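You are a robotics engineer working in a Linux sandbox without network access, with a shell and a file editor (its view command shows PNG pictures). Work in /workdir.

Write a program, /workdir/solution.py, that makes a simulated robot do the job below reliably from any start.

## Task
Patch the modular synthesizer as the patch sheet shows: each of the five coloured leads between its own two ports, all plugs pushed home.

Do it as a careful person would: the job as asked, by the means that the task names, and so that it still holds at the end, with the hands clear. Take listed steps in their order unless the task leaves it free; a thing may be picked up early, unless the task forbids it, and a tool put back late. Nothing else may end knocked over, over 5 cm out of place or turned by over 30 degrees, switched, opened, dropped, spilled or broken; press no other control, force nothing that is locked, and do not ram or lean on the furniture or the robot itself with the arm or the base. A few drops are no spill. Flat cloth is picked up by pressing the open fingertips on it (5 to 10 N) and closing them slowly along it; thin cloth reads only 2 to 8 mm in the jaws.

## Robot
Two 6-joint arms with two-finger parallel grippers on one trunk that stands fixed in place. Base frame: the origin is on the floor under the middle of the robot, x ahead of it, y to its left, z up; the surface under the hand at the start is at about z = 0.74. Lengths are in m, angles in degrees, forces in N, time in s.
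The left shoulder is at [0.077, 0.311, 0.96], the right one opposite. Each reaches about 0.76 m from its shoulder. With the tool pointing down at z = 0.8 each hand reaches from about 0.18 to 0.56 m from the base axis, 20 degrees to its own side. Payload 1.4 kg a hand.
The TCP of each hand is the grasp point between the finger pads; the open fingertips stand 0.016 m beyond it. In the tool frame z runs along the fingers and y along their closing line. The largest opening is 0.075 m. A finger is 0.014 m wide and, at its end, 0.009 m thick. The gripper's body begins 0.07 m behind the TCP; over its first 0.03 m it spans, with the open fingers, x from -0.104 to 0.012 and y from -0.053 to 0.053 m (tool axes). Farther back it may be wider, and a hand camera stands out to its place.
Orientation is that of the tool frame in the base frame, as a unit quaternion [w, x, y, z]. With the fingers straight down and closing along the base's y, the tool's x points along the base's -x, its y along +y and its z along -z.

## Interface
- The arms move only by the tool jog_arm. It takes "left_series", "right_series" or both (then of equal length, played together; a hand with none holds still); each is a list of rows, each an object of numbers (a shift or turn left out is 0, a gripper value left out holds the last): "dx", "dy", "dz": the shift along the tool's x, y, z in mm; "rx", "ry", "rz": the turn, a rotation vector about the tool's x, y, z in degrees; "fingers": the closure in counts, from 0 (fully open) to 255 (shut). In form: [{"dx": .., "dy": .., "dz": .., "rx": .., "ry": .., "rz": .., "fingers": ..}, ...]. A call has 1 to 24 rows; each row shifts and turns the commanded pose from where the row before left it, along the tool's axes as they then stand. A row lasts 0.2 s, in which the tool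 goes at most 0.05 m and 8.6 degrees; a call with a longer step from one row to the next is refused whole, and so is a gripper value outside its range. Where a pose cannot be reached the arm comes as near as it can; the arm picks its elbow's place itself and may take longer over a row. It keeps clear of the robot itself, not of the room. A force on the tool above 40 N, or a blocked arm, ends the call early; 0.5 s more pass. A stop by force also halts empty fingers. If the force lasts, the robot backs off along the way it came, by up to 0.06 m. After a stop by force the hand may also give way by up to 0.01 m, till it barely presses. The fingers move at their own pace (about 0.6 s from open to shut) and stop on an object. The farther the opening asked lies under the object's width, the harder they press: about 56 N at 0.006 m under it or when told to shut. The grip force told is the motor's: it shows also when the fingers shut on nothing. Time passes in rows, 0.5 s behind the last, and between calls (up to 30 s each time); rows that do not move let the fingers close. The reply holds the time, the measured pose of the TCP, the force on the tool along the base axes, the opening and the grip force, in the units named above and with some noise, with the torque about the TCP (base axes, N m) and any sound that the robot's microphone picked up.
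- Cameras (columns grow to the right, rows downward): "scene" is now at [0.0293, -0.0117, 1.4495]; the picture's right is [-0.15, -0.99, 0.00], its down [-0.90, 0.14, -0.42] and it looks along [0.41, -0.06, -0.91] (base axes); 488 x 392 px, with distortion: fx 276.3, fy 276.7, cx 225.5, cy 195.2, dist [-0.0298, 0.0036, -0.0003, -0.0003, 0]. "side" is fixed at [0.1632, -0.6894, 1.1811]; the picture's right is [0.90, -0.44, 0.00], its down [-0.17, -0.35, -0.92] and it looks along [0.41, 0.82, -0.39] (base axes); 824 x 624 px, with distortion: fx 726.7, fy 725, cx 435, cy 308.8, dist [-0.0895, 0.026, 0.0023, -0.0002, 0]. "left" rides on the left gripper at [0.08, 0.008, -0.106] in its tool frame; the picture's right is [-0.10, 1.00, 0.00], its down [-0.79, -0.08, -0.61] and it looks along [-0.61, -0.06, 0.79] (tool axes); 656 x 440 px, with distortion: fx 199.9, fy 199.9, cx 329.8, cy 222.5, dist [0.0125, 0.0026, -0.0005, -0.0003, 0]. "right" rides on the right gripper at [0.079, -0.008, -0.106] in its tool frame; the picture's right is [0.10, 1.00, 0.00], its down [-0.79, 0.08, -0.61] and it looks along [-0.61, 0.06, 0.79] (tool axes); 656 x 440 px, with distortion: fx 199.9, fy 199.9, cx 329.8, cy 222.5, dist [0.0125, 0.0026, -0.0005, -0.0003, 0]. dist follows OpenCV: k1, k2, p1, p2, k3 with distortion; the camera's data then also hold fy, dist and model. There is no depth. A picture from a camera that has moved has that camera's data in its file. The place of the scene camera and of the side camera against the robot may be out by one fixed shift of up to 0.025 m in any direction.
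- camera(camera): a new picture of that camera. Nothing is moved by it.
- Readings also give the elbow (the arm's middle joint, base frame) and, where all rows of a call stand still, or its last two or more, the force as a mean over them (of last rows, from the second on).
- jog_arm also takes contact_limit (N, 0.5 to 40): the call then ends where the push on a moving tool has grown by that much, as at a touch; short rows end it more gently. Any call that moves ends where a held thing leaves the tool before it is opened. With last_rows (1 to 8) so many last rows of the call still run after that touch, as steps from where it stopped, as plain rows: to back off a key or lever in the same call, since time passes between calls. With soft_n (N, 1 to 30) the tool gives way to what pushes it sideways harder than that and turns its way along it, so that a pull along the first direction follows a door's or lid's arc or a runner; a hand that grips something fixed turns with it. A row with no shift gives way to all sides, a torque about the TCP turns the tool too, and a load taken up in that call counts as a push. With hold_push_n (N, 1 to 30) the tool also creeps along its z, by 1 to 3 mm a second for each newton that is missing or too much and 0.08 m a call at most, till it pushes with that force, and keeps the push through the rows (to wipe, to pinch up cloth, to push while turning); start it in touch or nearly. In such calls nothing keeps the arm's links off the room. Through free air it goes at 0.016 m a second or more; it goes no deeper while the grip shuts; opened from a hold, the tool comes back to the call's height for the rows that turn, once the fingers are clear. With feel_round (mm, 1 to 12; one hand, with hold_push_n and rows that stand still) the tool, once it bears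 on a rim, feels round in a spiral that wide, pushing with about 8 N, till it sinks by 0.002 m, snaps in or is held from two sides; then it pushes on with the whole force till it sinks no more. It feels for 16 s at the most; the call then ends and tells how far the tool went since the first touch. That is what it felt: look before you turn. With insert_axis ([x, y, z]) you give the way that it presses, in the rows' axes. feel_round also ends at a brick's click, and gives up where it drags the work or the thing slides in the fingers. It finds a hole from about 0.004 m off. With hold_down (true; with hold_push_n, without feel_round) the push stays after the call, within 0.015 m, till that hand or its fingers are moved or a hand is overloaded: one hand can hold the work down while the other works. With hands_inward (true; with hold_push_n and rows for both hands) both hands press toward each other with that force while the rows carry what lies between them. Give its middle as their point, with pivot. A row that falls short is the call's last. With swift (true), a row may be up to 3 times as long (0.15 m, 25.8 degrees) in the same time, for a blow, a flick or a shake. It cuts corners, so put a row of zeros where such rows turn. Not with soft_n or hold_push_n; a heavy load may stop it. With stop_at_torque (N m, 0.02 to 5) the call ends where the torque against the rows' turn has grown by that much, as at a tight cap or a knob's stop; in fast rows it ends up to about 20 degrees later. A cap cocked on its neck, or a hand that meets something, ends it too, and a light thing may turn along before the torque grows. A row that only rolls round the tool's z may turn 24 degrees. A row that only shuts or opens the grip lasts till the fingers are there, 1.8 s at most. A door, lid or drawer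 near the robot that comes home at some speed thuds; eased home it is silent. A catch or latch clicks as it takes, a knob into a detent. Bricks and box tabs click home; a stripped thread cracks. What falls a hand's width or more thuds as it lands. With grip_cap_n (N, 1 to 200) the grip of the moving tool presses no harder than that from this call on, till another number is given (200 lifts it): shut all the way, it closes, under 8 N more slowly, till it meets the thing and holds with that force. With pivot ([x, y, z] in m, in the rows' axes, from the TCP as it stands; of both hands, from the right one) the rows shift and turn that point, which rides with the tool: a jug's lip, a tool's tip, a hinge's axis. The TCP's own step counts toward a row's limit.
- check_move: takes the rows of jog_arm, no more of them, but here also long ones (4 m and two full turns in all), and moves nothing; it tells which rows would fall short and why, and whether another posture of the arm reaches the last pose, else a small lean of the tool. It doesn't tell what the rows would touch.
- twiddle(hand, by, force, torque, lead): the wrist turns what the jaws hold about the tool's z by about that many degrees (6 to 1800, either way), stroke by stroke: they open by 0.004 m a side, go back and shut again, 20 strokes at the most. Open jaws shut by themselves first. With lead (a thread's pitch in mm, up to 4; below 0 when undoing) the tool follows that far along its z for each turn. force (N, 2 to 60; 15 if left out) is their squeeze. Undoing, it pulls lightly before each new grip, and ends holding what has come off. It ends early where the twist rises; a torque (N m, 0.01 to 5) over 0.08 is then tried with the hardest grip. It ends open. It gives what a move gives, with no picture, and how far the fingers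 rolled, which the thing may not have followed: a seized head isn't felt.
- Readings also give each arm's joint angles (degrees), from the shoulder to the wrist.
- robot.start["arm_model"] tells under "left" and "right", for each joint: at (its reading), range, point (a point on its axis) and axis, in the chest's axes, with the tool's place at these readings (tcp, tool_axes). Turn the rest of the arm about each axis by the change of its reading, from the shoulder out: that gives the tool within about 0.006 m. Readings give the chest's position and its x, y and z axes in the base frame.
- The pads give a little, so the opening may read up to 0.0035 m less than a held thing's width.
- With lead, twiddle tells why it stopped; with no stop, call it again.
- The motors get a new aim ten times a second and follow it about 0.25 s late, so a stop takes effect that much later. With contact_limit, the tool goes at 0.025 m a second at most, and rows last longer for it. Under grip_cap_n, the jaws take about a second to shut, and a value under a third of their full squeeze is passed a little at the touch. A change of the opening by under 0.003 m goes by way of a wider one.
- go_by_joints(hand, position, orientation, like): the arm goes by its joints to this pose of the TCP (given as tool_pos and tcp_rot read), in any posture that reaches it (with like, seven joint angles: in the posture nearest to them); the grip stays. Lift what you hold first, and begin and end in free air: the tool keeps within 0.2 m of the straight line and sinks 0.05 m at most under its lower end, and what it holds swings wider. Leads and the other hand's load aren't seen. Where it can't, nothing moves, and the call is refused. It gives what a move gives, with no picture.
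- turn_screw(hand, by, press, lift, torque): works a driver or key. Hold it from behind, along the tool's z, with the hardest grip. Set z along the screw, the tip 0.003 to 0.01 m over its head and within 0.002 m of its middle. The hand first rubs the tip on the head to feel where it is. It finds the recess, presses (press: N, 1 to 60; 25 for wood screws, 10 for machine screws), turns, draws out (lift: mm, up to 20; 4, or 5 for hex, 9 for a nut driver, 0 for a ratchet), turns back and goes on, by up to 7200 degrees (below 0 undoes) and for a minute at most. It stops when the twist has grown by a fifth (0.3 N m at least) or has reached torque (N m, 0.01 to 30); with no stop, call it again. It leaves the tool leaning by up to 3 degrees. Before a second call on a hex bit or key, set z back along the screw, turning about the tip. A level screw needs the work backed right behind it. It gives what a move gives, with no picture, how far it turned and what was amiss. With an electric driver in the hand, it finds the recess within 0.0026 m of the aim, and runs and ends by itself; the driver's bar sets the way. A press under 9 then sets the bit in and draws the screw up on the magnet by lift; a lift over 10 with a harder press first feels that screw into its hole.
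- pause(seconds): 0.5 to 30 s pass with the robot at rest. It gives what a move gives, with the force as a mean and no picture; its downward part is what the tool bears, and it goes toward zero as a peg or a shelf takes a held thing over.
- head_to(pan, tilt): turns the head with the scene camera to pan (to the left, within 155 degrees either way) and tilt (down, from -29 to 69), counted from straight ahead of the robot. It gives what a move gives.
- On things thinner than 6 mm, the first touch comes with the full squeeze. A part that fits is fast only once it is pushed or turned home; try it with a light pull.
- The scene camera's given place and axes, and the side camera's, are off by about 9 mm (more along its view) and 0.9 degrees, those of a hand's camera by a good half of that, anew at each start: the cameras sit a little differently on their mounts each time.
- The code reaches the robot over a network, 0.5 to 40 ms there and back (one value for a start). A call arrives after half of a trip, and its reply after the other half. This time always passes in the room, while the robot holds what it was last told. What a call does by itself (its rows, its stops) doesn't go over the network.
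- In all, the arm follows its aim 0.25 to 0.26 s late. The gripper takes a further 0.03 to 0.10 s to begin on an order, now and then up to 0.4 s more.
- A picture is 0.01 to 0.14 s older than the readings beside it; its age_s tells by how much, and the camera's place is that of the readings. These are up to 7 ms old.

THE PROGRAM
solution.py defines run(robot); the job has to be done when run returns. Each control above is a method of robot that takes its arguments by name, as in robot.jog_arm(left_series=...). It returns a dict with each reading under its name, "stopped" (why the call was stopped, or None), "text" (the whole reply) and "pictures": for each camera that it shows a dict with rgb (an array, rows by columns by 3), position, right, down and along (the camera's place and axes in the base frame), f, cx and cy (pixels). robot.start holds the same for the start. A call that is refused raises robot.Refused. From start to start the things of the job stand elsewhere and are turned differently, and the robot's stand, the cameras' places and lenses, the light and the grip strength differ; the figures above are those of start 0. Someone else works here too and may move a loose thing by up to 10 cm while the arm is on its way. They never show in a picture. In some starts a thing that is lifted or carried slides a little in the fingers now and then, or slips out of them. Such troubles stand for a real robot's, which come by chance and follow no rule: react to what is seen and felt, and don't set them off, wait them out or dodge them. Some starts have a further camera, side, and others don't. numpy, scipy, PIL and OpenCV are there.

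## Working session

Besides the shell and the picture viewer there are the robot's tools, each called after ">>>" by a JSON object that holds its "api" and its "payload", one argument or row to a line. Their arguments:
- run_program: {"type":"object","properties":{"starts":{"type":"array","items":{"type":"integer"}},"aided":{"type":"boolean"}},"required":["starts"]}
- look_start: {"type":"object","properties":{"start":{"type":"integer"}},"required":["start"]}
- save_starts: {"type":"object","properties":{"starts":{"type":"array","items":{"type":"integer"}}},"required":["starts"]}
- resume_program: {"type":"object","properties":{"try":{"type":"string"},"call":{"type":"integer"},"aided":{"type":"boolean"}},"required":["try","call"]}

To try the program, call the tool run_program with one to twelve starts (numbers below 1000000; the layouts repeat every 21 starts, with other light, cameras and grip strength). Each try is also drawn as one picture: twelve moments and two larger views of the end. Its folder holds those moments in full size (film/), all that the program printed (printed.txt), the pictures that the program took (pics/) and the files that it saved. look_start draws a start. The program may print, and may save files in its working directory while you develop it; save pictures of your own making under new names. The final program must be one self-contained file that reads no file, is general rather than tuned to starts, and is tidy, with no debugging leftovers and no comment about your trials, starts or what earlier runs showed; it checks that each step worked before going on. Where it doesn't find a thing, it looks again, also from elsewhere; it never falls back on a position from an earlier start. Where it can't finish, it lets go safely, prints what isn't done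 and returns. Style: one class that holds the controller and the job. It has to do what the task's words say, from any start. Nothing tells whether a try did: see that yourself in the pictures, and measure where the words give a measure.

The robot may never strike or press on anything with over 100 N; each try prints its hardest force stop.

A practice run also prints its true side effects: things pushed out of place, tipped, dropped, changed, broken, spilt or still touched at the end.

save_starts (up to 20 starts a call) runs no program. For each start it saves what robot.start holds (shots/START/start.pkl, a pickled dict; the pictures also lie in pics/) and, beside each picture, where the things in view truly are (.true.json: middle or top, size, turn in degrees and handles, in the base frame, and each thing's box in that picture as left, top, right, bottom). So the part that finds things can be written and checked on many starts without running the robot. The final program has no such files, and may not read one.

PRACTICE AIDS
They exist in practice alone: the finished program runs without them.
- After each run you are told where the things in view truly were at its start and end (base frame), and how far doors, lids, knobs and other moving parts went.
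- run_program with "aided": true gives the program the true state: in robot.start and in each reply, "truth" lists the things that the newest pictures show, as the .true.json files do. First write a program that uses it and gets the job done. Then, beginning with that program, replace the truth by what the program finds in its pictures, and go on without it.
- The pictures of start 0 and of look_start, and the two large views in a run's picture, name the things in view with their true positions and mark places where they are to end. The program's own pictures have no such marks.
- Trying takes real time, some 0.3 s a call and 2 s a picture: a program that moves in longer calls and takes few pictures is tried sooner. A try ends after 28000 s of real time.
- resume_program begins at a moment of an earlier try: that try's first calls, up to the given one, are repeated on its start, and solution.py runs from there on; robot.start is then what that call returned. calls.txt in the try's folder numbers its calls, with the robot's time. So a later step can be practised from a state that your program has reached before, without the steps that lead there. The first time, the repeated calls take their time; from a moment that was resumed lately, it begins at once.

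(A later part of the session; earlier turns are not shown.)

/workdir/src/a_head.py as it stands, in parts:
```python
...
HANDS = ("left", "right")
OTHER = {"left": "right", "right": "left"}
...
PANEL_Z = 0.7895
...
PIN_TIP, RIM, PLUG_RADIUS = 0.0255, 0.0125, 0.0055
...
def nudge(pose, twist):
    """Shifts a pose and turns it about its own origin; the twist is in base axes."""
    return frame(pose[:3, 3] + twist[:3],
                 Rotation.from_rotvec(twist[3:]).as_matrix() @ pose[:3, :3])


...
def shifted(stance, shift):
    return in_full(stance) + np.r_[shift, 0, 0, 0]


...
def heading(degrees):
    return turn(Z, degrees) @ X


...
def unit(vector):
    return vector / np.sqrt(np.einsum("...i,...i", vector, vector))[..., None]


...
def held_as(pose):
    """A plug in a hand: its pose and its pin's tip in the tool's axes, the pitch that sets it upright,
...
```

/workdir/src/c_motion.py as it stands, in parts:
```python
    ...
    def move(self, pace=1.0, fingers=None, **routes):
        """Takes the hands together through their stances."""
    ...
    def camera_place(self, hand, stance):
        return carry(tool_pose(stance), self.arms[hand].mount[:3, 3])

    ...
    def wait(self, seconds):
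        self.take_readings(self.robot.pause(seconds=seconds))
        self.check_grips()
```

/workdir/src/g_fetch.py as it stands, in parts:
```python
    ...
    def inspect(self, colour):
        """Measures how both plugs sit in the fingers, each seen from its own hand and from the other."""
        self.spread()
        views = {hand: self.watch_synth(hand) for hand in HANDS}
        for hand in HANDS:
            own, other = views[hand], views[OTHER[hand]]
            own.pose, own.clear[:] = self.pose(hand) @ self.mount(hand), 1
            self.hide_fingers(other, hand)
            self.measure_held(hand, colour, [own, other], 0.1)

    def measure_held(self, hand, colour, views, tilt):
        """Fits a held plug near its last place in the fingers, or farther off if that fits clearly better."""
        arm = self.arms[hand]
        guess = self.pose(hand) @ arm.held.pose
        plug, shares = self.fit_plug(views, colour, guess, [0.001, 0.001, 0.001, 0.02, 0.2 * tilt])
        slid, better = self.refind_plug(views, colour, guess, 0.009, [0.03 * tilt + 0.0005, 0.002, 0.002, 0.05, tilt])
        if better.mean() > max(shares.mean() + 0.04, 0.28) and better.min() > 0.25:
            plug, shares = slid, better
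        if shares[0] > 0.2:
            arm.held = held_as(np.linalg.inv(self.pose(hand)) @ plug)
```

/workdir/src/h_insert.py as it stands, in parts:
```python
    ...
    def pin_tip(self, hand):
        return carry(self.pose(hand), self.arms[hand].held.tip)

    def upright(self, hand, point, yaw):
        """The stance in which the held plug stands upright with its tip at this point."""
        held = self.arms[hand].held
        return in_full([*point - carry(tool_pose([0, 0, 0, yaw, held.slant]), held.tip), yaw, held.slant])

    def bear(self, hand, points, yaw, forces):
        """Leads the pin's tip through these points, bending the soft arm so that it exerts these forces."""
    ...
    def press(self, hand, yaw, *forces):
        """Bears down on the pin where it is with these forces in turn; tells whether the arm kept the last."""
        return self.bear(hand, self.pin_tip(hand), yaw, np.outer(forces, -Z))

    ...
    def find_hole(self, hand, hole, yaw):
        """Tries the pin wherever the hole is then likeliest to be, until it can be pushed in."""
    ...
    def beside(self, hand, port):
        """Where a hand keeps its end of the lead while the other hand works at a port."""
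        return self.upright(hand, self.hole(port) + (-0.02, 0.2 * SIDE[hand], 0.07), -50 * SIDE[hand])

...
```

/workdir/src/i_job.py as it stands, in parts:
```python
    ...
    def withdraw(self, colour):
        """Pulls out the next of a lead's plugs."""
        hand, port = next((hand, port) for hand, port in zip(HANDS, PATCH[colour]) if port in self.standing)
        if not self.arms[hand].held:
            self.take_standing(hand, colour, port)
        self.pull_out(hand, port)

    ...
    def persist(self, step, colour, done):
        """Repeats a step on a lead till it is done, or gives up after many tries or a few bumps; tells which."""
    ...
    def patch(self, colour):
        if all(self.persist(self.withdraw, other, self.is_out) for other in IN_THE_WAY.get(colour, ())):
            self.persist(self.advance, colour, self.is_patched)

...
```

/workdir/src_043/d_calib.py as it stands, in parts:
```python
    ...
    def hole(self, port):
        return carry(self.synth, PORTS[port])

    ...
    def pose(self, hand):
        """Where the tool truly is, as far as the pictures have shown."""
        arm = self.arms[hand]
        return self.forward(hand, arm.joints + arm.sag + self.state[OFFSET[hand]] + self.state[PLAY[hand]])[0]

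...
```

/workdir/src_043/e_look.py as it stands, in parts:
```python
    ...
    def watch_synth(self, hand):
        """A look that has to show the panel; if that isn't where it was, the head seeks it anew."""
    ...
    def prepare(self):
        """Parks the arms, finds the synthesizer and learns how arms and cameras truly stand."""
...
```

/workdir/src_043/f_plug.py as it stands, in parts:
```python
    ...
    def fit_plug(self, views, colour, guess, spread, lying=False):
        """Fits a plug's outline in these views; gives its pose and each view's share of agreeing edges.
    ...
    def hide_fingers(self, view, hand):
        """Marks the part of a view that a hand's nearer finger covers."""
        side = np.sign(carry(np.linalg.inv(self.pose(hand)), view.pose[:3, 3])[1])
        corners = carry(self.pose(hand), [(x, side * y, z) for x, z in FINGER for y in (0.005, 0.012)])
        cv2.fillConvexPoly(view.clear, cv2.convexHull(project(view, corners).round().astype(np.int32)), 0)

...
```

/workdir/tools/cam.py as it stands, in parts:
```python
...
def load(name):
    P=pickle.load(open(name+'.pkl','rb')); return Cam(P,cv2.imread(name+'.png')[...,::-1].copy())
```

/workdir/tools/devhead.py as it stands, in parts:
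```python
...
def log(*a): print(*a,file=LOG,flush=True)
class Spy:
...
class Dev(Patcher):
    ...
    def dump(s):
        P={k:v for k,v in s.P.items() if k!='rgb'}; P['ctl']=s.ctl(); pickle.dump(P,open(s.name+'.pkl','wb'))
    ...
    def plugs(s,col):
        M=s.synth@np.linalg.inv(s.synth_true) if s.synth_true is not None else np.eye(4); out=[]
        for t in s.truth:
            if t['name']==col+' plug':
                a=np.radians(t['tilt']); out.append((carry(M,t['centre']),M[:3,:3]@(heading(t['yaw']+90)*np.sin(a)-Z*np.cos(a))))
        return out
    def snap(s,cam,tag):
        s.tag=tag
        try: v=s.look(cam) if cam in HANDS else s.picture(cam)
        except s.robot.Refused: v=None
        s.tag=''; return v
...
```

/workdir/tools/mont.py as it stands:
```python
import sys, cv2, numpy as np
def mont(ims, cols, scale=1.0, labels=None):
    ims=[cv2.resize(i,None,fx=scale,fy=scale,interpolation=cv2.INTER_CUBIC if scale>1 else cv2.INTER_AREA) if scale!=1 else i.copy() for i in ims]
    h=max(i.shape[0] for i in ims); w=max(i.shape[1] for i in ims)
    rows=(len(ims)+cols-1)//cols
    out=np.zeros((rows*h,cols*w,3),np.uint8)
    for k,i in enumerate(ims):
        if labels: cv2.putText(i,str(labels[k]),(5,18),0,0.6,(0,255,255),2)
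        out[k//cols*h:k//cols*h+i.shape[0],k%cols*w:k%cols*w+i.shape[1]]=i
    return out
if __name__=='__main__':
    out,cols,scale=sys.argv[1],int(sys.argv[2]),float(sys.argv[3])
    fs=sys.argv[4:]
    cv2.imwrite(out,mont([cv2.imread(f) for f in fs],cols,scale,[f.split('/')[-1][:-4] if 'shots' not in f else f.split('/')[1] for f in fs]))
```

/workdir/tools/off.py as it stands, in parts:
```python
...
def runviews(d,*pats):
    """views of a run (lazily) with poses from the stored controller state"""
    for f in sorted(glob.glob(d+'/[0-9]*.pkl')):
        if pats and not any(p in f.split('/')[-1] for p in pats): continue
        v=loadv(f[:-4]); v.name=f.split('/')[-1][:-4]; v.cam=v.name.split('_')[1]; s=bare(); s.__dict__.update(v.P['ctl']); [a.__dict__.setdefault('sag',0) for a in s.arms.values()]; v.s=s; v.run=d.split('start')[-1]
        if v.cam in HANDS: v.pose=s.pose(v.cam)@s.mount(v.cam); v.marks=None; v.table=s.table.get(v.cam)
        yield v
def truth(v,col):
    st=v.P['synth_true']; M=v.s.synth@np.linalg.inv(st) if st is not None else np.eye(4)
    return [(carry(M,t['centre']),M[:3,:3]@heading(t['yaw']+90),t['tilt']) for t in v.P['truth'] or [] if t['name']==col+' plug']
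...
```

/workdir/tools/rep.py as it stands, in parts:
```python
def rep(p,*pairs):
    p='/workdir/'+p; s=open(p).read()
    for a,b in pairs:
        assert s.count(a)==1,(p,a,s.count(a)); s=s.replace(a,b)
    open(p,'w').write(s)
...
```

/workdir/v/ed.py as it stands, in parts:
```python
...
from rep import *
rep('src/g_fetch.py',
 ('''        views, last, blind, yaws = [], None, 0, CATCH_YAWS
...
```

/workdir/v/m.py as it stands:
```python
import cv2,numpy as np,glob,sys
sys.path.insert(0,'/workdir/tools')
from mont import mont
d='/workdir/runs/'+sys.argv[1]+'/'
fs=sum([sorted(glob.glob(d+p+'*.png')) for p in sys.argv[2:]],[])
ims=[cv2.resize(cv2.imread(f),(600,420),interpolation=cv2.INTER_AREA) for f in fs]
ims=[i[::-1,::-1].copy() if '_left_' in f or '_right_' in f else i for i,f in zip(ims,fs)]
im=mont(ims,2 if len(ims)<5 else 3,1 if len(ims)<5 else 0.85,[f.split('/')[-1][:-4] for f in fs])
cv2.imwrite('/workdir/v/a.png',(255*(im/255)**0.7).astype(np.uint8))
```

```bash
cd /workdir; grep -c "^hole.*False" runs/045_*/log.txt | grep -v ":0"; sed -n '1,/SETBACK 294/p' runs/045_start189/log.txt | grep -v "lying\|hanging\|settle\|drawn" | sed 's/\[ */[/g; s/  */ /g' | cut -c1-90 | tr '\n' '|' | cut -c1-5000
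```

```text
runs/045_start186/log.txt:3
runs/045_start187/log.txt:1
runs/045_start188/log.txt:6
runs/045_start189/log.txt:3
VICTIM AMPLIFIER LEVEL 1| look 001_left_6 33 2.4 [16.3 20. -1.9]| look 002_right_7 35 1.8 [-15.9 -4.1 2.3]| look 003_left_9 39 1.5 [1.2 -3. 1.6]| look 004_right_10 40 5.1 [7.8 1. -2.6]| look 005_left_12 39 1.4 [0.8 1.3 1.1]| look 006_right_13 39 3.3 [3.5 -5. 1. ]|== advance red 13 12.3| look 007_left_15 26 0.9 [0.5 0.9 -0.8]| look 008_right_16 26 1.4 [0.6 -1. -0.3]|chosen right 0 0 20 -0.04 [359. -132.] -22| look 009_right_19 33 2.6 [1.1 -0.6 -0.8]|refind 009_right_19 [0.75] moved 0.8 err [-13.3 -3.8 -0.5] tilt 90/90|grasp right 0.0097 [0.1 -0. 12.2] -69.8|== advance red 24 27.9| look 010_left_29 25 1.1 [-0.4 1. 0.2]| look 011_left_31 33 0.4 [-0.2 -0.1 -0.1]| look 012_left_33 25 1.1 [-0.9 -0.4 -0.1]| look 013_left_35 38 2.1 [0.8 0.6 -1.2]|catch [-85. 71. 10.]| look 014_left_37 12 3.6 [-0.6 1.5 -0.4]|refind 014_left_37 [0.46] moved 5.0 err [11. -0.1 3.3] tilt 14/3|grasp left 0.0103 [2.5 0. 13.9] 57.2|== advance red 42 56.9|== advance red 46 77.7| look 015_right_50 34 1.7 [0.3 -0.9 -1. ]| look 016_right_52 37 1.2 [-0.5 -0.9 -1. ]| look 017_right_54 None -1.0 [0. 0. 0.]|refind 017_right_54 [0.54] moved 2.3 err [-1.5 0.9 1.9] tilt 4/4|grasp right 0.0099 [3.2 0. 12.4] 60.1|== advance red 56 91.7| look 018_left_59 38 1.7 [0.9 0. -0.1]| look 019_right_60 40 3.2 [0.3 -0.2 -0.6]|refind 019_right_60 [0.42 0.07] moved 2.1 err [11.5 0.7 0.7] tilt 2/14|held left [2.6 -0.8 14.7] 56.6|refind 019_right_60 [0.56 0.46] moved 2.6 err [0.5 -1.8 1. ] tilt 1/1|held right [1. 0.2 13.6] 58.8| look 020_left_62 39 1.7 [0.1 -2.1 1.2]|refind 020_left_62 [0.39] moved 1.7 err [11.2 0.4 -0.6] tilt 2/17|held left [3.2 -1.2 14.6] 56.7| look 021_left_64 39 1.3 [0.6 1.1 0.6]|refind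 021_left_64 [0.42] moved 1.3 err [10.6 0.6 -0.7] tilt 2/18|held left [3.1 -1.1 14.6] 56.7| peck [0. 0.] [-1.2 -0.6 -0.8]| press 8 [-1.9 -0.5 -2.5]| peck [-1.9 0.3] [-4.1 -1.1 -0.8]| press 8 [-4.7 -1.6 -2.7]| peck [-0.6 1.8] [-3.7 1.2 -1.3]| press 8 [-4.8 2.3 -3.1]| peck [2. 1.7] [0. 0.9 -1.1]| press 8 [-0.4 -0.8 -2.9]| peck [0.3 1.3] [-2.7 0.6 -1.4]| press 8 [-3.5 0.9 -2.7]| peck [4.1 -0.3] [2.1 -0.3 -1.1]| press 8 [1.7 -1.9 -2.9]| peck [1.3 -1.7] [-0.6 -1.4 -1.1]| press 8 [-1.5 -1.4 -3. ]| peck [-3.9 0. ] [-5.7 -0.3 -0.8]| press 8 [-6.8 -1. -2.9]| peck [0.9 2.7] [-1.3 2.3 -1.1]| press 8 [-2. 2.4 -3. ]| peck [-0.4 -2.2] [-2.8 -2.6 -1.2]| press 8 [-3.9 -1.1 -2.6]| peck [-3.8 2.3] [-6.1 0.3 -1. ]| press 8 [-6.9 -0.4 -2.7]| peck [4.3 3.2] [1.7 2.2 -1.3]| press 8 [0.5 3.3 -2.9]| press 0 [1.8 3.4 -0.6]|hole left False 12| look 022_left_143 39 1.5 [0.7 0.7 0. ]|refind 022_left_143 [0.53] moved 0.2 err [10.7 0.4 0.5] tilt 2/18|held left [3.3 -1.1 14.4] 56.7| peck [0. 0.] [-2.6 -1.4 -1.4]| press 8 [-4. -1.1 -2.9]| peck [0.8 1.2] [-1.8 -0.9 -1.4]| press 8 [-2.5 -2.4 -3. ]| peck [1. 2.4] [-2. 0.4 -1.1]| press 8 [-2.5 -0.7 -2.7]| peck [3.2 1.7] [-0.5 0.6 -1.5]| press 8 [-1.2 -0.5 -2.8]| peck [-1.3 1.9] [-4.8 0.7 -1. ]| press 8 [-5.1 -1.6 -2.7]| peck [4.9 0.8] [2.5 -1.3 -1.3]| press 8 [1.7 -1.4 -3.3]| peck [3.9 2.2] [0.3 0.4 -1.5]| press 8 [0.1 -1.2 -2.9]| peck [-2.3 0.8] [-5.9 -0.9 -1.1]| press 8 [-7. -0.7 -3. ]| peck [0.4 3.7] [-2.3 1.4 -1.2]| press 8 [-3.6 2.1 -3. ]| peck [3. -0.5] [-0.7 -2.1 -1.4]| press 8 [-1.9 -1.7 -3. ]| peck [5.4 3.8] [3.1 1.5 -1.4]| press 8 [2.1 2.2 -2.8]| peck [-1.7 4.6] [-4.4 2.7 -1.4]| press 8 [-5.3 3.1 -3. ]| press 0 [-4.3 3.4 -0.3]|hole left False 12| look 023_left_221 38 0.8 [0.7 -0.1 0.2]|refind 023_left_221 [0.42] moved 1.2 err [10.4 -0.1 -0.7] tilt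 2/18|held left [3.4 -1.1 14.4] 56.6| peck [0. 0.] [-4.1 -2.6 -1.3]| press 8 [-4.6 -3.6 -2.8]| peck [1. 1.3] [-1.9 -1.1 -1.2]| press 8 [-2.2 -3.1 -3.1]| peck [1. 2.3] [-2.1 1. -1.4]| press 8 [-2.8 0.1 -3.1]| peck [3.5 1.6] [0. -1. -1.4]| press 8 [-0.7 -0.6 -3. ]| peck [-1.2 2.6] [-4.4 0.5 -1.5]| press 8 [-5.1 0.1 -3. ]| peck [3.7 3.1] [0.4 0.4 -1.6]| press 8 [-0.5 -0.1 -3.3]| peck [-2.7 2.4] [-5.9 0.3 -1.5]| press 8 [-6.4 -1.5 -2.8]| peck [5.7 2.2] [2.1 0.8 -1.6]| press 8 [1.2 1. -3.4]| peck [2. 4.3] [-1.8 1.1 -1.8]| press 8 [-2.5 0.1 -3.2]| peck [-0.4 5. ] [-4.8 2.6 -1.6]| press 8 [-5.6 2.9 -3. ]| peck [6. 0.5] [2. -1.3 -1.4]| press 8 [0.2 0. -3.6]| press 12 [-0.6 0.6 -4.5]| peck [3.5 5.1] [-0.1 1.5 -1.6]| press 8 [-0.9 1.6 -2.9]| press 0 [1.2 0.7 -0.1]|hole left False 12|SETBACK 294 the red plug did not find SEQUENCER PITCH|
```

```bash
cd /workdir; f() { sed -n "/$2/,/$3/p" runs/045_start$1/log.txt | grep -v "lying\|settle\|drawn\|peck\|look\|press\|block" | sed 's/\[ */[/g; s/  */ /g; s/_left_/L/; s/_right_/R/; s/ tilt / t/;s/ moved / m/; s/ err / /; s/== advance//' | cut -c1-90 | tr '\n' '|' | cut -c1-$4; echo; echo; }; f 186 "plugged green right" "SETBACK 704" 5000; f 187 "plugged green right" "SETBACK 462" 2600;  f 188 VICTIM "SETBACK 312" 1800
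```

```text
plugged green right| yellow 186 263.7|chosen left 0 0 20 0.07 [395. 179.] 13|refind 048L192 [0.62] m0.9 [0.7 1.8 -0.6] t90/90|grasp left 0.0094 [0.3 0. 12.2] -70.2| yellow 199 279.1|hanging 050R206 0.52 [10. 5. -25.] [5.3 5.4 -0.5] t6/3|refind 051R208 [0.65] m3.1 [6.5 1.6 0.9] t6/3|grasp right 0.0097 [4. 0. 12.8] 58.1| yellow 212 301.5| yellow 216 321.6|hanging 053L222 0.51 [5. 6. -31.] [0.5 1.2 1.3] t5/5|refind 054L224 [0.58] m1.5 [-1.1 -0.2 0.7] t5/5|grasp left 0.0099 [3.1 0. 13.4] 60.6| yellow 226 335.6|refind 056R230 [0.57 0.21] m2.6 [-0.8 1.2 1.1] t1/2|held left [0.6 -0.3 13.3] 59.3|refind 056R230 [0.54 0.1 ] m3.1 [4. 1.6 1.6] t8/6|held right [4.1 0.5 11.5] 58.5|refind 057L232 [0.57] m0.1 [0.1 1.4 0.1] t1/2|held left [0.5 -0.3 13.4] 59.2|refind 058L234 [0.6] m0.2 [0.1 0.8 0.3] t1/1|held left [0.4 -0.2 13.3] 59.2|hole left True 1| > 241 heard: snap|push left 20 True|plugged yellow left| yellow 246 358.3|refind 059R248 [0.57] m0.7 [5.1 2. -1. ] t1/7|held right [4.8 0.5 11.5] 58.5|refind 060R250 [0.56] m0.5 [6. 0.6 0.3] t1/7|held right [5. 0.3 10.9] 58.5|hole right False 12|refind 061R329 [0.44] m0.9 [4.1 1. -0.5] t1/7|held right [5.7 0.4 10.7] 58.5|hole right False 12|refind 062R410 [0.55] m0.2 [4.4 1.6 0.3] t1/7|held right [5.6 0.4 10.5] 58.5|hole right False 12|SETBACK 491 the yellow plug did not find FILTER IN| yellow 498 595.5|== withdraw yellow 498 595.5|grasp left 0.0102 [2.9 -0. 12.5] 59.8| > 510 heard: pop| yellow 511 608.8| yellow 516 615.3|hanging 067R522 0.59 [-15. -12. 2.] [1.8 2.1 0.4] t43/44|catch [85. 62. 43.]|refind 068R524 [0.54] m1.2 [1.7 -0.5 0.6] t44/44|grasp right 0.0096 [4.1 0. 12.2] 59.4| yellow 528 635.8|refind 070R532 [0.51 0.39] m0.4 [-0.4 1.4 1.1] t4/0|held left [2.6 -0.3 12.5] 64.5|refind 070R532 [0.64 0.45] m2.4 [1.5 1.1 0.6]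 t5/4|held right [3.8 0.3 14.6] 64.3|refind 071L534 [0.51] m0.2 [0.5 1.6 0.7] t0/4|held left [2.8 -0.2 12.4] 64.5|refind 072L536 [0.51] m0.6 [-0.6 0.8 0.4] t1/4|held left [3.4 -0.2 12.3] 64.5|hole left True 1|push left 20 False|grasp left 0.0092 [1.3 0. 13.4] 59.8| > 554 heard: snap|push left 23 True|plugged yellow left| yellow 559 669.5|refind 073R561 [0.62] m0.2 [1.3 0.8 1.1] t1/0|held right [3.8 0.4 14.8] 64.3|refind 074R563 [0.5] m0.8 [0.7 0. -0.1] t0/0|held right [3.9 0.4 14.8] 64.3|hole right True 1|push right 20 False|grasp right 0.0096 [0.5 -0. 12.5] 59.9|push right 23 False|grasp right 0.0099 [-0.6 -0. 11.9] 59.9|push right 26 False|SETBACK 599 the yellow plug did not go home in FILTER IN| yellow 606 712.6|== withdraw yellow 606 712.6|grasp left 0.0101 [3.1 0. 13.3] 59.9| > 619 heard: pop| yellow 620 726.0| yellow 625 732.4|hanging 079R631 0.43 [-23. -7. 9.] [1.8 2. 1. ] t40/44|catch [66. 62. 40.]|refind 080R633 [0.51] m1.6 [3.5 0.5 2.1] t44/44|grasp right 0.01 [3.1 0. 13.8] 64.4| yellow 637 752.5|refind 082R641 [0.51 0.14] m1.0 [0.6 1.6 1.1] t2/1|held left [3.9 -0.2 13.5] 60.6|refind 082R641 [0.55 0.36] m3.2 [1.1 1.4 1.6] t9/9|held right [1.6 0.4 11. ] 68.0|refind 083L643 [0.49] m0.7 [0.2 1.7 -0.4] t0/0|held left [4.7 -0.2 13.2] 60.6|refind 084L645 [0.6] m0.6 [-0.2 0.9 0.5] t0/0|held left [4.1 -0.2 13.2] 60.6|hole left True 2| > 657 heard: snap|push left 20 True|plugged yellow left| yellow 662 780.9|refind 085R664 [0.55] m0.3 [1. 1.3 1.1] t1/2|held right [1.3 0.4 11.5] 68.0|refind 086R666 [0.66] m0.4 [1.5 0.6 0.5] t1/1|held right [1.2 0.4 12. ] 68.0|hole right True 1|push right 20 False|grasp right 0.0101 [2.5 -0. 12.8] 59.7|push right 23 False|grasp right 0.0104 [0.7 -0. 12.2] 59.7|push right 26 False|SETBACK 704 the yellow plug did not go home in FILTER IN|


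plugged green right| yellow 229 306.1|chosen left 0 0 20 0.11 [420. 68.] 1|refind 049L235 [0.62] m0.7 [-1. 1.2 -1. ] t90/90|grasp left 0.0095 [0.9 -0. 12.2] -69.9| yellow 240 320.9|hanging 051R246 0.5 [-2. -5. -20.] [0.5 0.6 1.5] t3/4|refind 052R248 [0.67] m1.0 [0.2 -0.1 0.9] t3/4|grasp right 0.0099 [3. -0. 12.1] 61.0| yellow 250 340.3| yellow 254 360.9|hanging 054L260 0.29 [-19. 55. -17.] [-41.3 8.4 10.1] t22/13|hanging 055L262 0.15 [4. 48. 26.] [-9.5 72.4 63.4] t8/8|hanging 056L264 0.59 [27. -2. -31.] [6.1 13.6 4.8] t8/9|refind 057L266 [0.75] m5.0 [-0.2 0.8 -0.2] t9/11|grasp left 0.01 [4.1 0. 12.9] 57.7| yellow 268 379.4|refind 059R272 [0.45 0.07] m2.5 [11.5 -1.3 0.8] t4/1|held left [6.4 -1.5 12.8] 58.0|refind 059R272 [0.57 0.31] m2.3 [-1.2 -0.2 0.6] t4/3|held right [3.4 0.4 9.9] 61.7|refind 060L274 [0.41] m0.5 [11.3 -2.6 -1.2] t1/2|held left [6.7 -1.3 12.4] 58.1|refind 061L276 [0.46] m0.1 [9.8 -2.2 -2.2] t1/2|held left [6.7 -1.3 12.6] 58.1|hole left False 12|refind 062L370 [0.44] m2.9 [14.4 -2.8 0.2] t2/19|held left [4.7 -1.7 10.5] 57.9|hole left True 9|push left 20 False|SETBACK 443 the left hand did not get to the yellow plug in OSCILLATOR RAMP| yellow 452 552.7|grasp left 0.0002 MISSED|SETBACK 462 the yellow plug does not stand in OSCILLATOR RAMP|


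VICTIM ENVELOPE OUT 0| red 13 12.6|chosen left 0 0 20 0.07 [388. 43.] -10|refind 009L19 [0.62] m1.3 [0.5 -1.2 -0.7] t90/90|grasp left 0.0096 [2.7 0. 13.2] -69.7| red 26 28.8|hanging 011R32 0.53 [-4. -2. -21.] [1.4 -0.3 1.2] t3/3|refind 012R34 [0.65] m2.9 [-1.6 -1.5 1.4] t3/3|grasp right 0.0097 [2.5 -0. 12.9] 62.9| red 37 49.2| red 41 69.2|hanging 014L47 0.49 [7. 49. -27.] [-41.6 5.8 -2.3] t13/17|catch [-52. 56. 11.]|refind 015L49 [0.] m0.0 [-48.6 67.6 10.7] t13/8|hanging 016L52 0.37 [-7. 47. -12.] [0.3 35.7 24.7] t16/2|hanging 017L54 0.58 [-7. 16. -32.] [-5.5 4.1 4.7] t2/3|catch [-66. 59. 0.]|refind 018L56 [0.62] m3.3 [-4.4 -0.6 3.6] t3/3|grasp left 0.0099 [3.5 -0. 12.8] 60.2| red 61 93.9|refind 020R65 [0.43 0.1 ] m0.3 [-7.8 0.8 -0.1] t4/1|held left [3.9 0.3 12.3] 61.3|refind 020R65 [0.61 0.31] m0.7 [0.7 -2.5 1.4] t4/3|held right [1.9 0.2 12.6] 63.5|refind 021L67 [0.53] m0.3 [-9.7 -0.2 0.2] t1/3|held left [3.6 0.3 12.6] 61.3|refind 022L69 [0.47] m0.1 [-10.5 0.3 0.5] t0/2|held left [3.5 0.3 12.8] 61.3|hole left False 12|refind 023L147 [0.51] m0.2 [-10. 0.6 -0.4] t1/2|held left [3.5 0.3 13.1] 61.3|hole left False 12|refind 024L225 [0.49] m0.2 [-9.3 0.9 -0.6] t1/2|held left [3.4 0.2 13.3] 61.3|hole left False 12|SETBACK 312 the red plug did not find SEQUENCER PITCH|
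```

```bash
cd /workdir; cat > tools/insp0.py <<'EOF'
exec(open('/workdir/tools/off.py').read())
import re
def events(d):
    L=open(d+'/log.txt').read().split('\n'); col=None; seen=set()
    for l in L:
        m=re.match(r'== advance (\w+)',l)
        if m: col=m[1]
        m=re.match(r'refind ((\d+)_right_\d+) \[ *[\d.]+ +[\d.]+ *\]',l)
        if m and m[1] not in seen: seen.add(m[1]); yield col,int(m[2])
def setup(d,n):
    vs=list(runviews(d,f'{n-1:03d}_left',f'{n:03d}_right'))
    if len(vs)!=2: return None
    return vs[1].s,dict(zip(HANDS,vs))
def error(s,v,col,hand,P):
    t=truth(v,col)
    if not t: return None
    c,_,tilt=min(t,key=lambda p:np.linalg.norm(p[0]-P[:3,3])); f=heading(s.arms[hand].stance[3])
    return np.r_[(P[:3,3]-c)*1000@np.c_[f,np.cross(Z,f),Z],np.degrees(np.arccos(-P[2,2])),tilt]
if __name__=='__main__':
  out=[]
  for d in sys.argv[2:]:
    for col,n in events(d):
        r=setup(d,n)
        if not r: continue
        s,views=r
        for hand in HANDS:
            own,other=views[hand],views[OTHER[hand]]; own.clear[:]=1; s.hide_fingers(other,hand)
            before=s.pose(hand)@s.arms[hand].held.pose
            s.measure_held(hand,col,[own,other],0.1); P=s.pose(hand)@s.arms[hand].held.pose
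            q=s.fit_plug([own,other],col,P,[0.0005,0.0005,0.0005,0.01,0.01])[1]
            sight=unit(P[:3,3]-own.pose[:3,3]); alts=[]
            for depth in (-0.012,-0.008,-0.004,0,0.004,0.008,0.012):
                for lean in (-12,0,12):
                    G=nudge(P,np.r_[depth*sight,np.radians(lean)*P[:3,1]])
                    A,qa=s.fit_plug([own,other],col,G,[0.002,0.001,0.002,0.02,0.08]); alts.append((depth,lean,qa,error(s,own,col,hand,A),np.linalg.inv(s.pose(hand))@A))
            out.append((d.split('/')[-1],n,col,hand,error(s,own,col,hand,before),error(s,own,col,hand,P),q,alts))
  pickle.dump(out,open(sys.argv[1],'wb'))
EOF
ls -d runs/04[45]_start* | sed 's/runs.//' | xargs -P 2 -I{} timeout 500 python tools/insp0.py /tmp/insp_{}.pkl /workdir/runs/{} 2>&1 | tail -5; ls /tmp/insp_* | wc -l
```

```text
20
```

```bash
cd /workdir; cat > tools/insp1.py <<'EOF'
import pickle,glob,numpy as np
np.set_printoptions(precision=2,suppress=True,linewidth=200)
R=[r for f in sorted(glob.glob('/tmp/insp_*.pkl')) for r in pickle.load(open(f,'rb')) if r[5] is not None]
print(len(R))
def summ(name,E):
    E=np.array(E); x=abs(E[:,0]); t=abs(E[:,3]-E[:,4]); print(name,'x rms %.2f'%np.sqrt((x**2).mean()),'med %.2f'%np.median(x),'>3:',(x>3).sum(),'>5:',(x>5).sum(),'tilt>5:',(t>5).sum(),'tilt rms %.2f'%np.sqrt((t**2).mean()))
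summ('before',[r[4] for r in R]); summ('now',[r[5] for r in R])
def choose(r,margin,least):
    b=max(r[7],key=lambda a:a[2].sum()-0.002*abs(a[1])-2*abs(a[0]))
    return b[3] if b[2].mean()>r[6].mean()+margin and b[2][1]>least else r[5]
for margin in (-1,0,0.02,0.04,0.08):
    for least in (0,0.25): summ(f'multi {margin} {least}',[choose(r,margin,least) for r in R])
for r in R:
    b=max(r[7],key=lambda a:a[2].sum()-0.002*abs(a[1])-2*abs(a[0]))
    if abs(r[5][0])>3.5 or abs(b[3][0])>3.5: print(r[0][2:3]+r[0][-3:],r[1],r[2][0],r[3][0],'now',r[5].round(0).astype(int),r[6],'multi',b[3].round(0).astype(int),b[2],b[:2])
EOF
python tools/insp1.py
```

```text
270
before x rms 2.76 med 1.60 >3: 52 >5: 18 tilt>5: 4 tilt rms 1.88
now x rms 1.95 med 0.55 >3: 21 >5: 11 tilt>5: 2 tilt rms 1.58
multi -1 0 x rms 2.03 med 0.59 >3: 12 >5: 8 tilt>5: 16 tilt rms 2.57
multi -1 0.25 x rms 2.18 med 0.57 >3: 16 >5: 10 tilt>5: 11 tilt rms 2.22
multi 0 0 x rms 2.03 med 0.57 >3: 12 >5: 8 tilt>5: 15 tilt rms 2.55
multi 0 0.25 x rms 2.18 med 0.54 >3: 16 >5: 10 tilt>5: 10 tilt rms 2.21
multi 0.02 0 x rms 1.97 med 0.54 >3: 10 >5: 7 tilt>5: 14 tilt rms 2.50
multi 0.02 0.25 x rms 2.15 med 0.54 >3: 15 >5: 9 tilt>5: 10 tilt rms 2.18
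multi 0.04 0 x rms 1.53 med 0.53 >3: 6 >5: 4 tilt>5: 7 tilt rms 2.13
multi 0.04 0.25 x rms 1.75 med 0.52 >3: 11 >5: 6 tilt>5: 5 tilt rms 1.98
multi 0.08 0 x rms 1.19 med 0.52 >3: 6 >5: 1 tilt>5: 1 tilt rms 1.45
multi 0.08 0.25 x rms 1.47 med 0.53 >3: 9 >5: 4 tilt>5: 3 tilt rms 1.71
4171 19 r l now [-5  0  0  1  1] [0.53 0.35] multi [-1  0  0  1  1] [0.55 0.47] (0.008, 0)
4171 156 g r now [-5  1  1  0  4] [0.4  0.13] multi [0 1 1 3 4] [0.35 0.43] (0, 0)
4171 189 y r now [-4  1  1  4  1] [0.51 0.29] multi [ 0  1  2 13  1] [0.6  0.45] (0.004, -12)
4171 227 y l now [0 0 0 1 1] [0.59 0.21] multi [ 6 -1  1  7  1] [0.59 0.27] (0.008, 0)
4175 68 w l now [-10   1   1   4   2] [0.38 0.13] multi [1 0 0 1 2] [0.41 0.36] (0.012, 0)
4175 68 w r now [-1  0  0  1  0] [0.36 0.22] multi [11  1 -2 14  0] [0.34 0.33] (0.012, 12)
4175 77 w r now [0 0 0 0 0] [0.32 0.25] multi [12  0  0  4  0] [0.36 0.33] (0.012, 0)
4177 70 w r now [0 1 1 1 2] [0.31 0.24] multi [12  1  0  2  2] [0.4  0.32] (0.012, 0)
4178 220 b l now [5 1 2 4 2] [0.43 0.05] multi [0 1 1 2 2] [0.49 0.24] (-0.008, 0)
4178 220 b r now [-8  1  0  4  5] [0.29 0.07] multi [0 1 0 4 5] [0.46 0.44] (0.012, -12)
4179 34 g r now [-4 -2  1  1  1] [0.18 0.18] multi [-1 -2 -1 11  1] [0.3  0.16] (0.008, 0)
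4180 79 w l now [0 2 0 1 1] [0.33 0.21] multi [12  0  1  8  1] [0.27 0.34] (0.012, 12)
5181 17 r r now [-5  0  1  0  1] [0.58 0.04] multi [0 1 1 1 1] [0.65 0.44] (0, 0)
5185 84 w l now [-5  1  1  2  0] [0.32 0.11] multi [0 0 1 3 0] [0.29 0.3 ] (0.004, 0)
5186 56 y r now [6 2 2 1 6] [0.47 0.11] multi [0 1 1 8 6] [0.58 0.34] (-0.004, -12)
5186 94 y r now [1 1 1 7 8] [0.53 0.32] multi [5 1 1 9 8] [0.6  0.31] (0.004, 0)
5186 119 w l now [-9  3  1  4  3] [0.41 0.15] multi [0 2 1 3 3] [0.48 0.41] (0.008, 0)
5187 41 g l now [-7  2 -1  2  2] [0.23 0.09] multi [1 1 1 1 2] [0.32 0.36] (0.008, 12)
5187 59 y l now [10  0  0  1  1] [0.42 0.07] multi [0 1 2 3 1] [0.57 0.27] (-0.012, 12)
5187 109 b r now [-1  0  0  1  2] [0.45 0.2 ] multi [4 1 1 1 2] [0.51 0.17] (0.008, 0)
5188 20 r l now [-8  0  1  2  1] [0.4  0.07] multi [ 2 -1  0  0  1] [0.54 0.38] (0.008, 0)
5188 31 r l now [ 2 -1  1  3  3] [0.49 0.27] multi [ 5 -1  1  4  3] [0.5  0.29] (0.004, 0)
5188 57 g l now [2 0 0 1 2] [0.37 0.13] multi [ 5 -1  0  0  2] [0.41 0.18] (0.008, -12)
5188 91 w l now [ 1 -2  1  4  1] [0.32 0.25] multi [ 4 -2  1  4  1] [0.23 0.43] (0.004, 0)
5188 104 w l now [ 2 -1 -6  1  1] [0.3  0.12] multi [ 5 -2 -7  0  1] [0.29 0.4 ] (0.004, 0)
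5188 104 w r now [ 7 -2  2  1 10] [0.39 0.08] multi [ 0 -2  2  5 10] [0.45 0.19] (-0.008, 0)
5189 19 r l now [11 -1  1  1 14] [0.34 0.06] multi [ 0  0  1 14 14] [0.52 0.23] (-0.008, -12)
5189 80 w r now [ 1 -1  1  1  0] [0.39 0.23] multi [15 -1  2  7  0] [0.36 0.32] (0.012, -12)
```

```bash
cd /workdir; ls runs/045_start186/ | grep "^0[78].*png" | tr '\n' ' '; python v/m.py 045_start186 074 075 086 087
```

```text
070_right_532.png 071_left_534.png 072_left_536.png 073_right_561.png 074_right_563.png 075_side_setback.png 076_scene_setback.png 077_left_609.png 078_right_629.png 079_right_631.png 080_right_633.png 081_left_640.png 082_right_641.png 083_left_643.png 084_left_645.png 085_right_664.png 086_right_666.png 087_side_setback.png 088_scene_setback.png 089_left_714.png 
```

View /workdir/v/a.png

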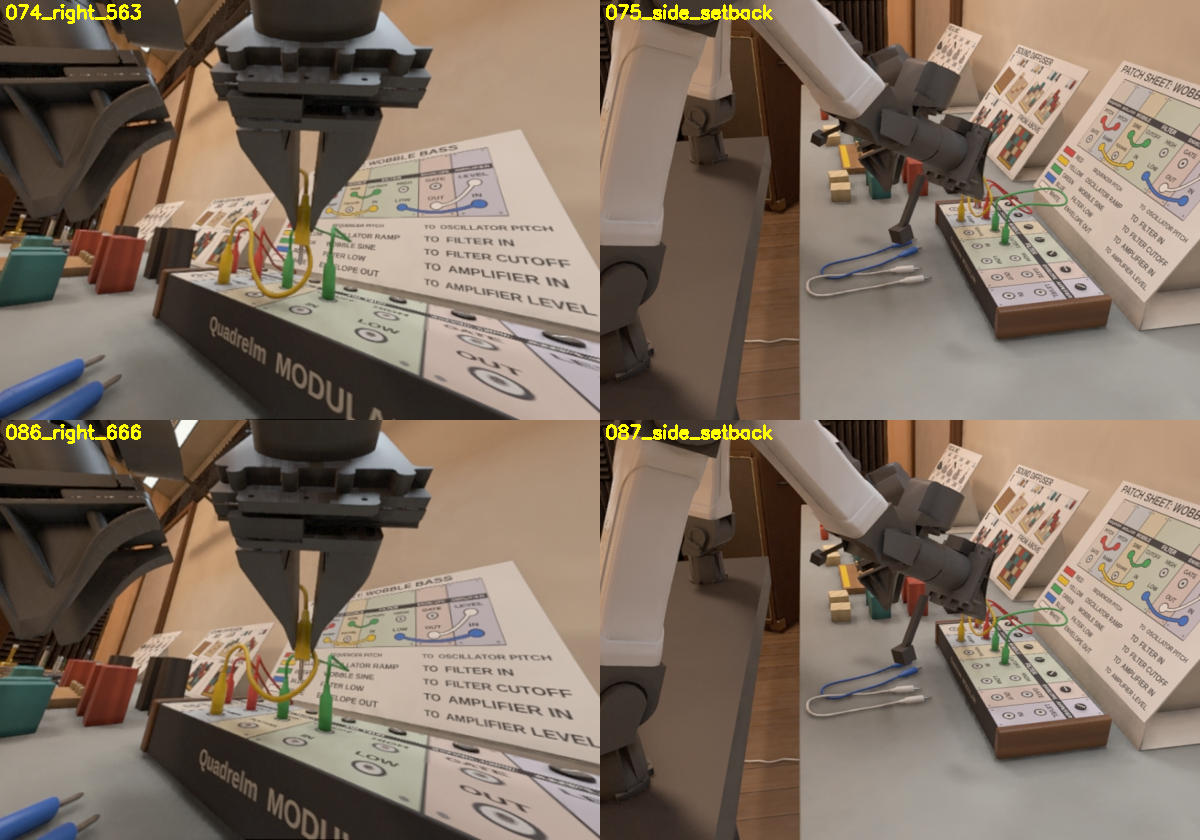

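```bash
cd /workdir; python - <<'EOF'
exec(open('tools/rep.py').read())
rep('src/g_fetch.py',('''            self.measure_held(hand, colour, [own, other], 0.1)
''','''            self.measure_held(hand, colour, [own, other], 0.1)
            self.measure_depth(hand, colour, [own, other])

    def measure_depth(self, hand, colour, views):
        """Tries a held plug nearer and farther along its own hand's line of sight, which only the other view tells."""
        arm, spread = self.arms[hand], [0.002, 0.001, 0.002, 0.02, 0.08]
        plug = self.pose(hand) @ arm.held.pose
        sight, fits = unit(plug[:3, 3] - views[0].pose[:3, 3]), []
        for depth, lean in product(np.arange(-0.012, 0.013, 0.004), (-0.2, 0, 0.2)):
            fit, shares = self.fit_plug(views, colour, nudge(plug, np.r_[depth * sight, lean * plug[:3, 1]]), spread)
            fits.append((shares.mean() - abs(depth) - abs(lean) / 10, fit))
        score, fit = max(fits, key=lambda fit: fit[0])
        now = self.fit_plug(views, colour, plug, [0.0005] * 3 + [0.01] * 2)[1].mean()
        if score > now + (0.08 if colour == "white" else 0.05):
            arm.held = held_as(np.linalg.inv(self.pose(hand)) @ fit)
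'''))
EOF
cat > e21.py <<'EOF'
class Pinch(Dev):
    testing=False
    def plug_in(s,h,col,port):
        if h=='left' or not s.testing: return Dev.plug_in(s,h,col,port)
        out=[]
        for n,var in enumerate((0,1,2,3,4,5,6,0,1,2,4,6)):
            try: out.append(f'{var}:{s.variant(h,col,port,var,n)}')
            except Setback as e: log('SB',e); break
            if n==7 and all(o.endswith('Y') for o in out): break
        log('RESULT',*out); raise SystemError('end')
    def variant(s,h,col,port,var,n):
        yaw={2:55,3:12}.get(var,32); hole=s.hole(port)
        s.move(pace=0.6,**{h:s.beside(h,port)})
        way={4:Y,5:-X,6:X}.get(var,0*X)
        for back,height,off in ((0.035,0.06,0),(0,0.03,0.02)):
            st=s.upright(h,hole-back*heading(yaw)+height*Z+off*way,yaw)
            s.move(pace=0.6,**{h:shifted(st,max(PANEL_Z+0.04-s.camera_place(h,st)[2],0)*Z)})
            s.measure_held(h,col,[s.watch_synth(h)],0.01)
        hole=s.hole(port)
        if var==1:
            s.bear(h,[hole+0.01*Z,hole+0.004*Z]+[hole+0.0015*Z+r*heading(a) for a,r in zip(range(0,541,36),[0.003,0.006]+[0.01]*14)],yaw,np.zeros(3))
        if var>3:
            s.bear(h,[hole+k*way+z*Z for k,z in ((.02,.015),(.02,.005),(.02,.002),(.013,.002),(.006,.002),(0,.002),(-.005,.002),(-.01,.002),(-.01,.002))],yaw,np.zeros(3))
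        s.snapped=False
        if not s.find_hole(h,hole,yaw): return 'H'
        s.press(h,yaw,*np.linspace(11,22,5)); s.press(h,yaw,4); s.press(h,yaw,0); ok=s.snapped
        if not ok and n<3: s.snap('right','stuck'); s.snap('left','stuck'); s.snap('side','stuck'); log('TRUE',[round(1000*(c[2]-PANEL_Z-RIM),1) for c,_ in s.plugs(col)])
        for force in (3,7,11,14,17,20,23):
            s.press(h,yaw,-force)
            if s.pin_tip(h)[2]>PANEL_Z: break
        s.move(pace=0.5,**{h:s.upright(h,hole+0.07*Z,yaw)})
        return 'Y' if ok else 'n'
def run(robot):
    import traceback
    try:
        s=Pinch(Spy(robot)); s.robot.most=5; s.most_setbacks=5; s.prepare(); s.patch('yellow')
        for _ in range(6): s.wait(30)
        s.withdraw('yellow'); s.withdraw('yellow'); s.arms['right'].held.fits=False; s.arms['right'].held.slant-=1e-3
        s.testing=True; s.persist(s.advance,'yellow',s.is_patched)
    except Exception as e: log(traceback.format_exc()[-500:] if not isinstance(e,SystemError) else 'ABORT')
    print(len(s.home),s.robot.time)
EOF
sh mk.sh e21.py
```

```text
(no output)
```

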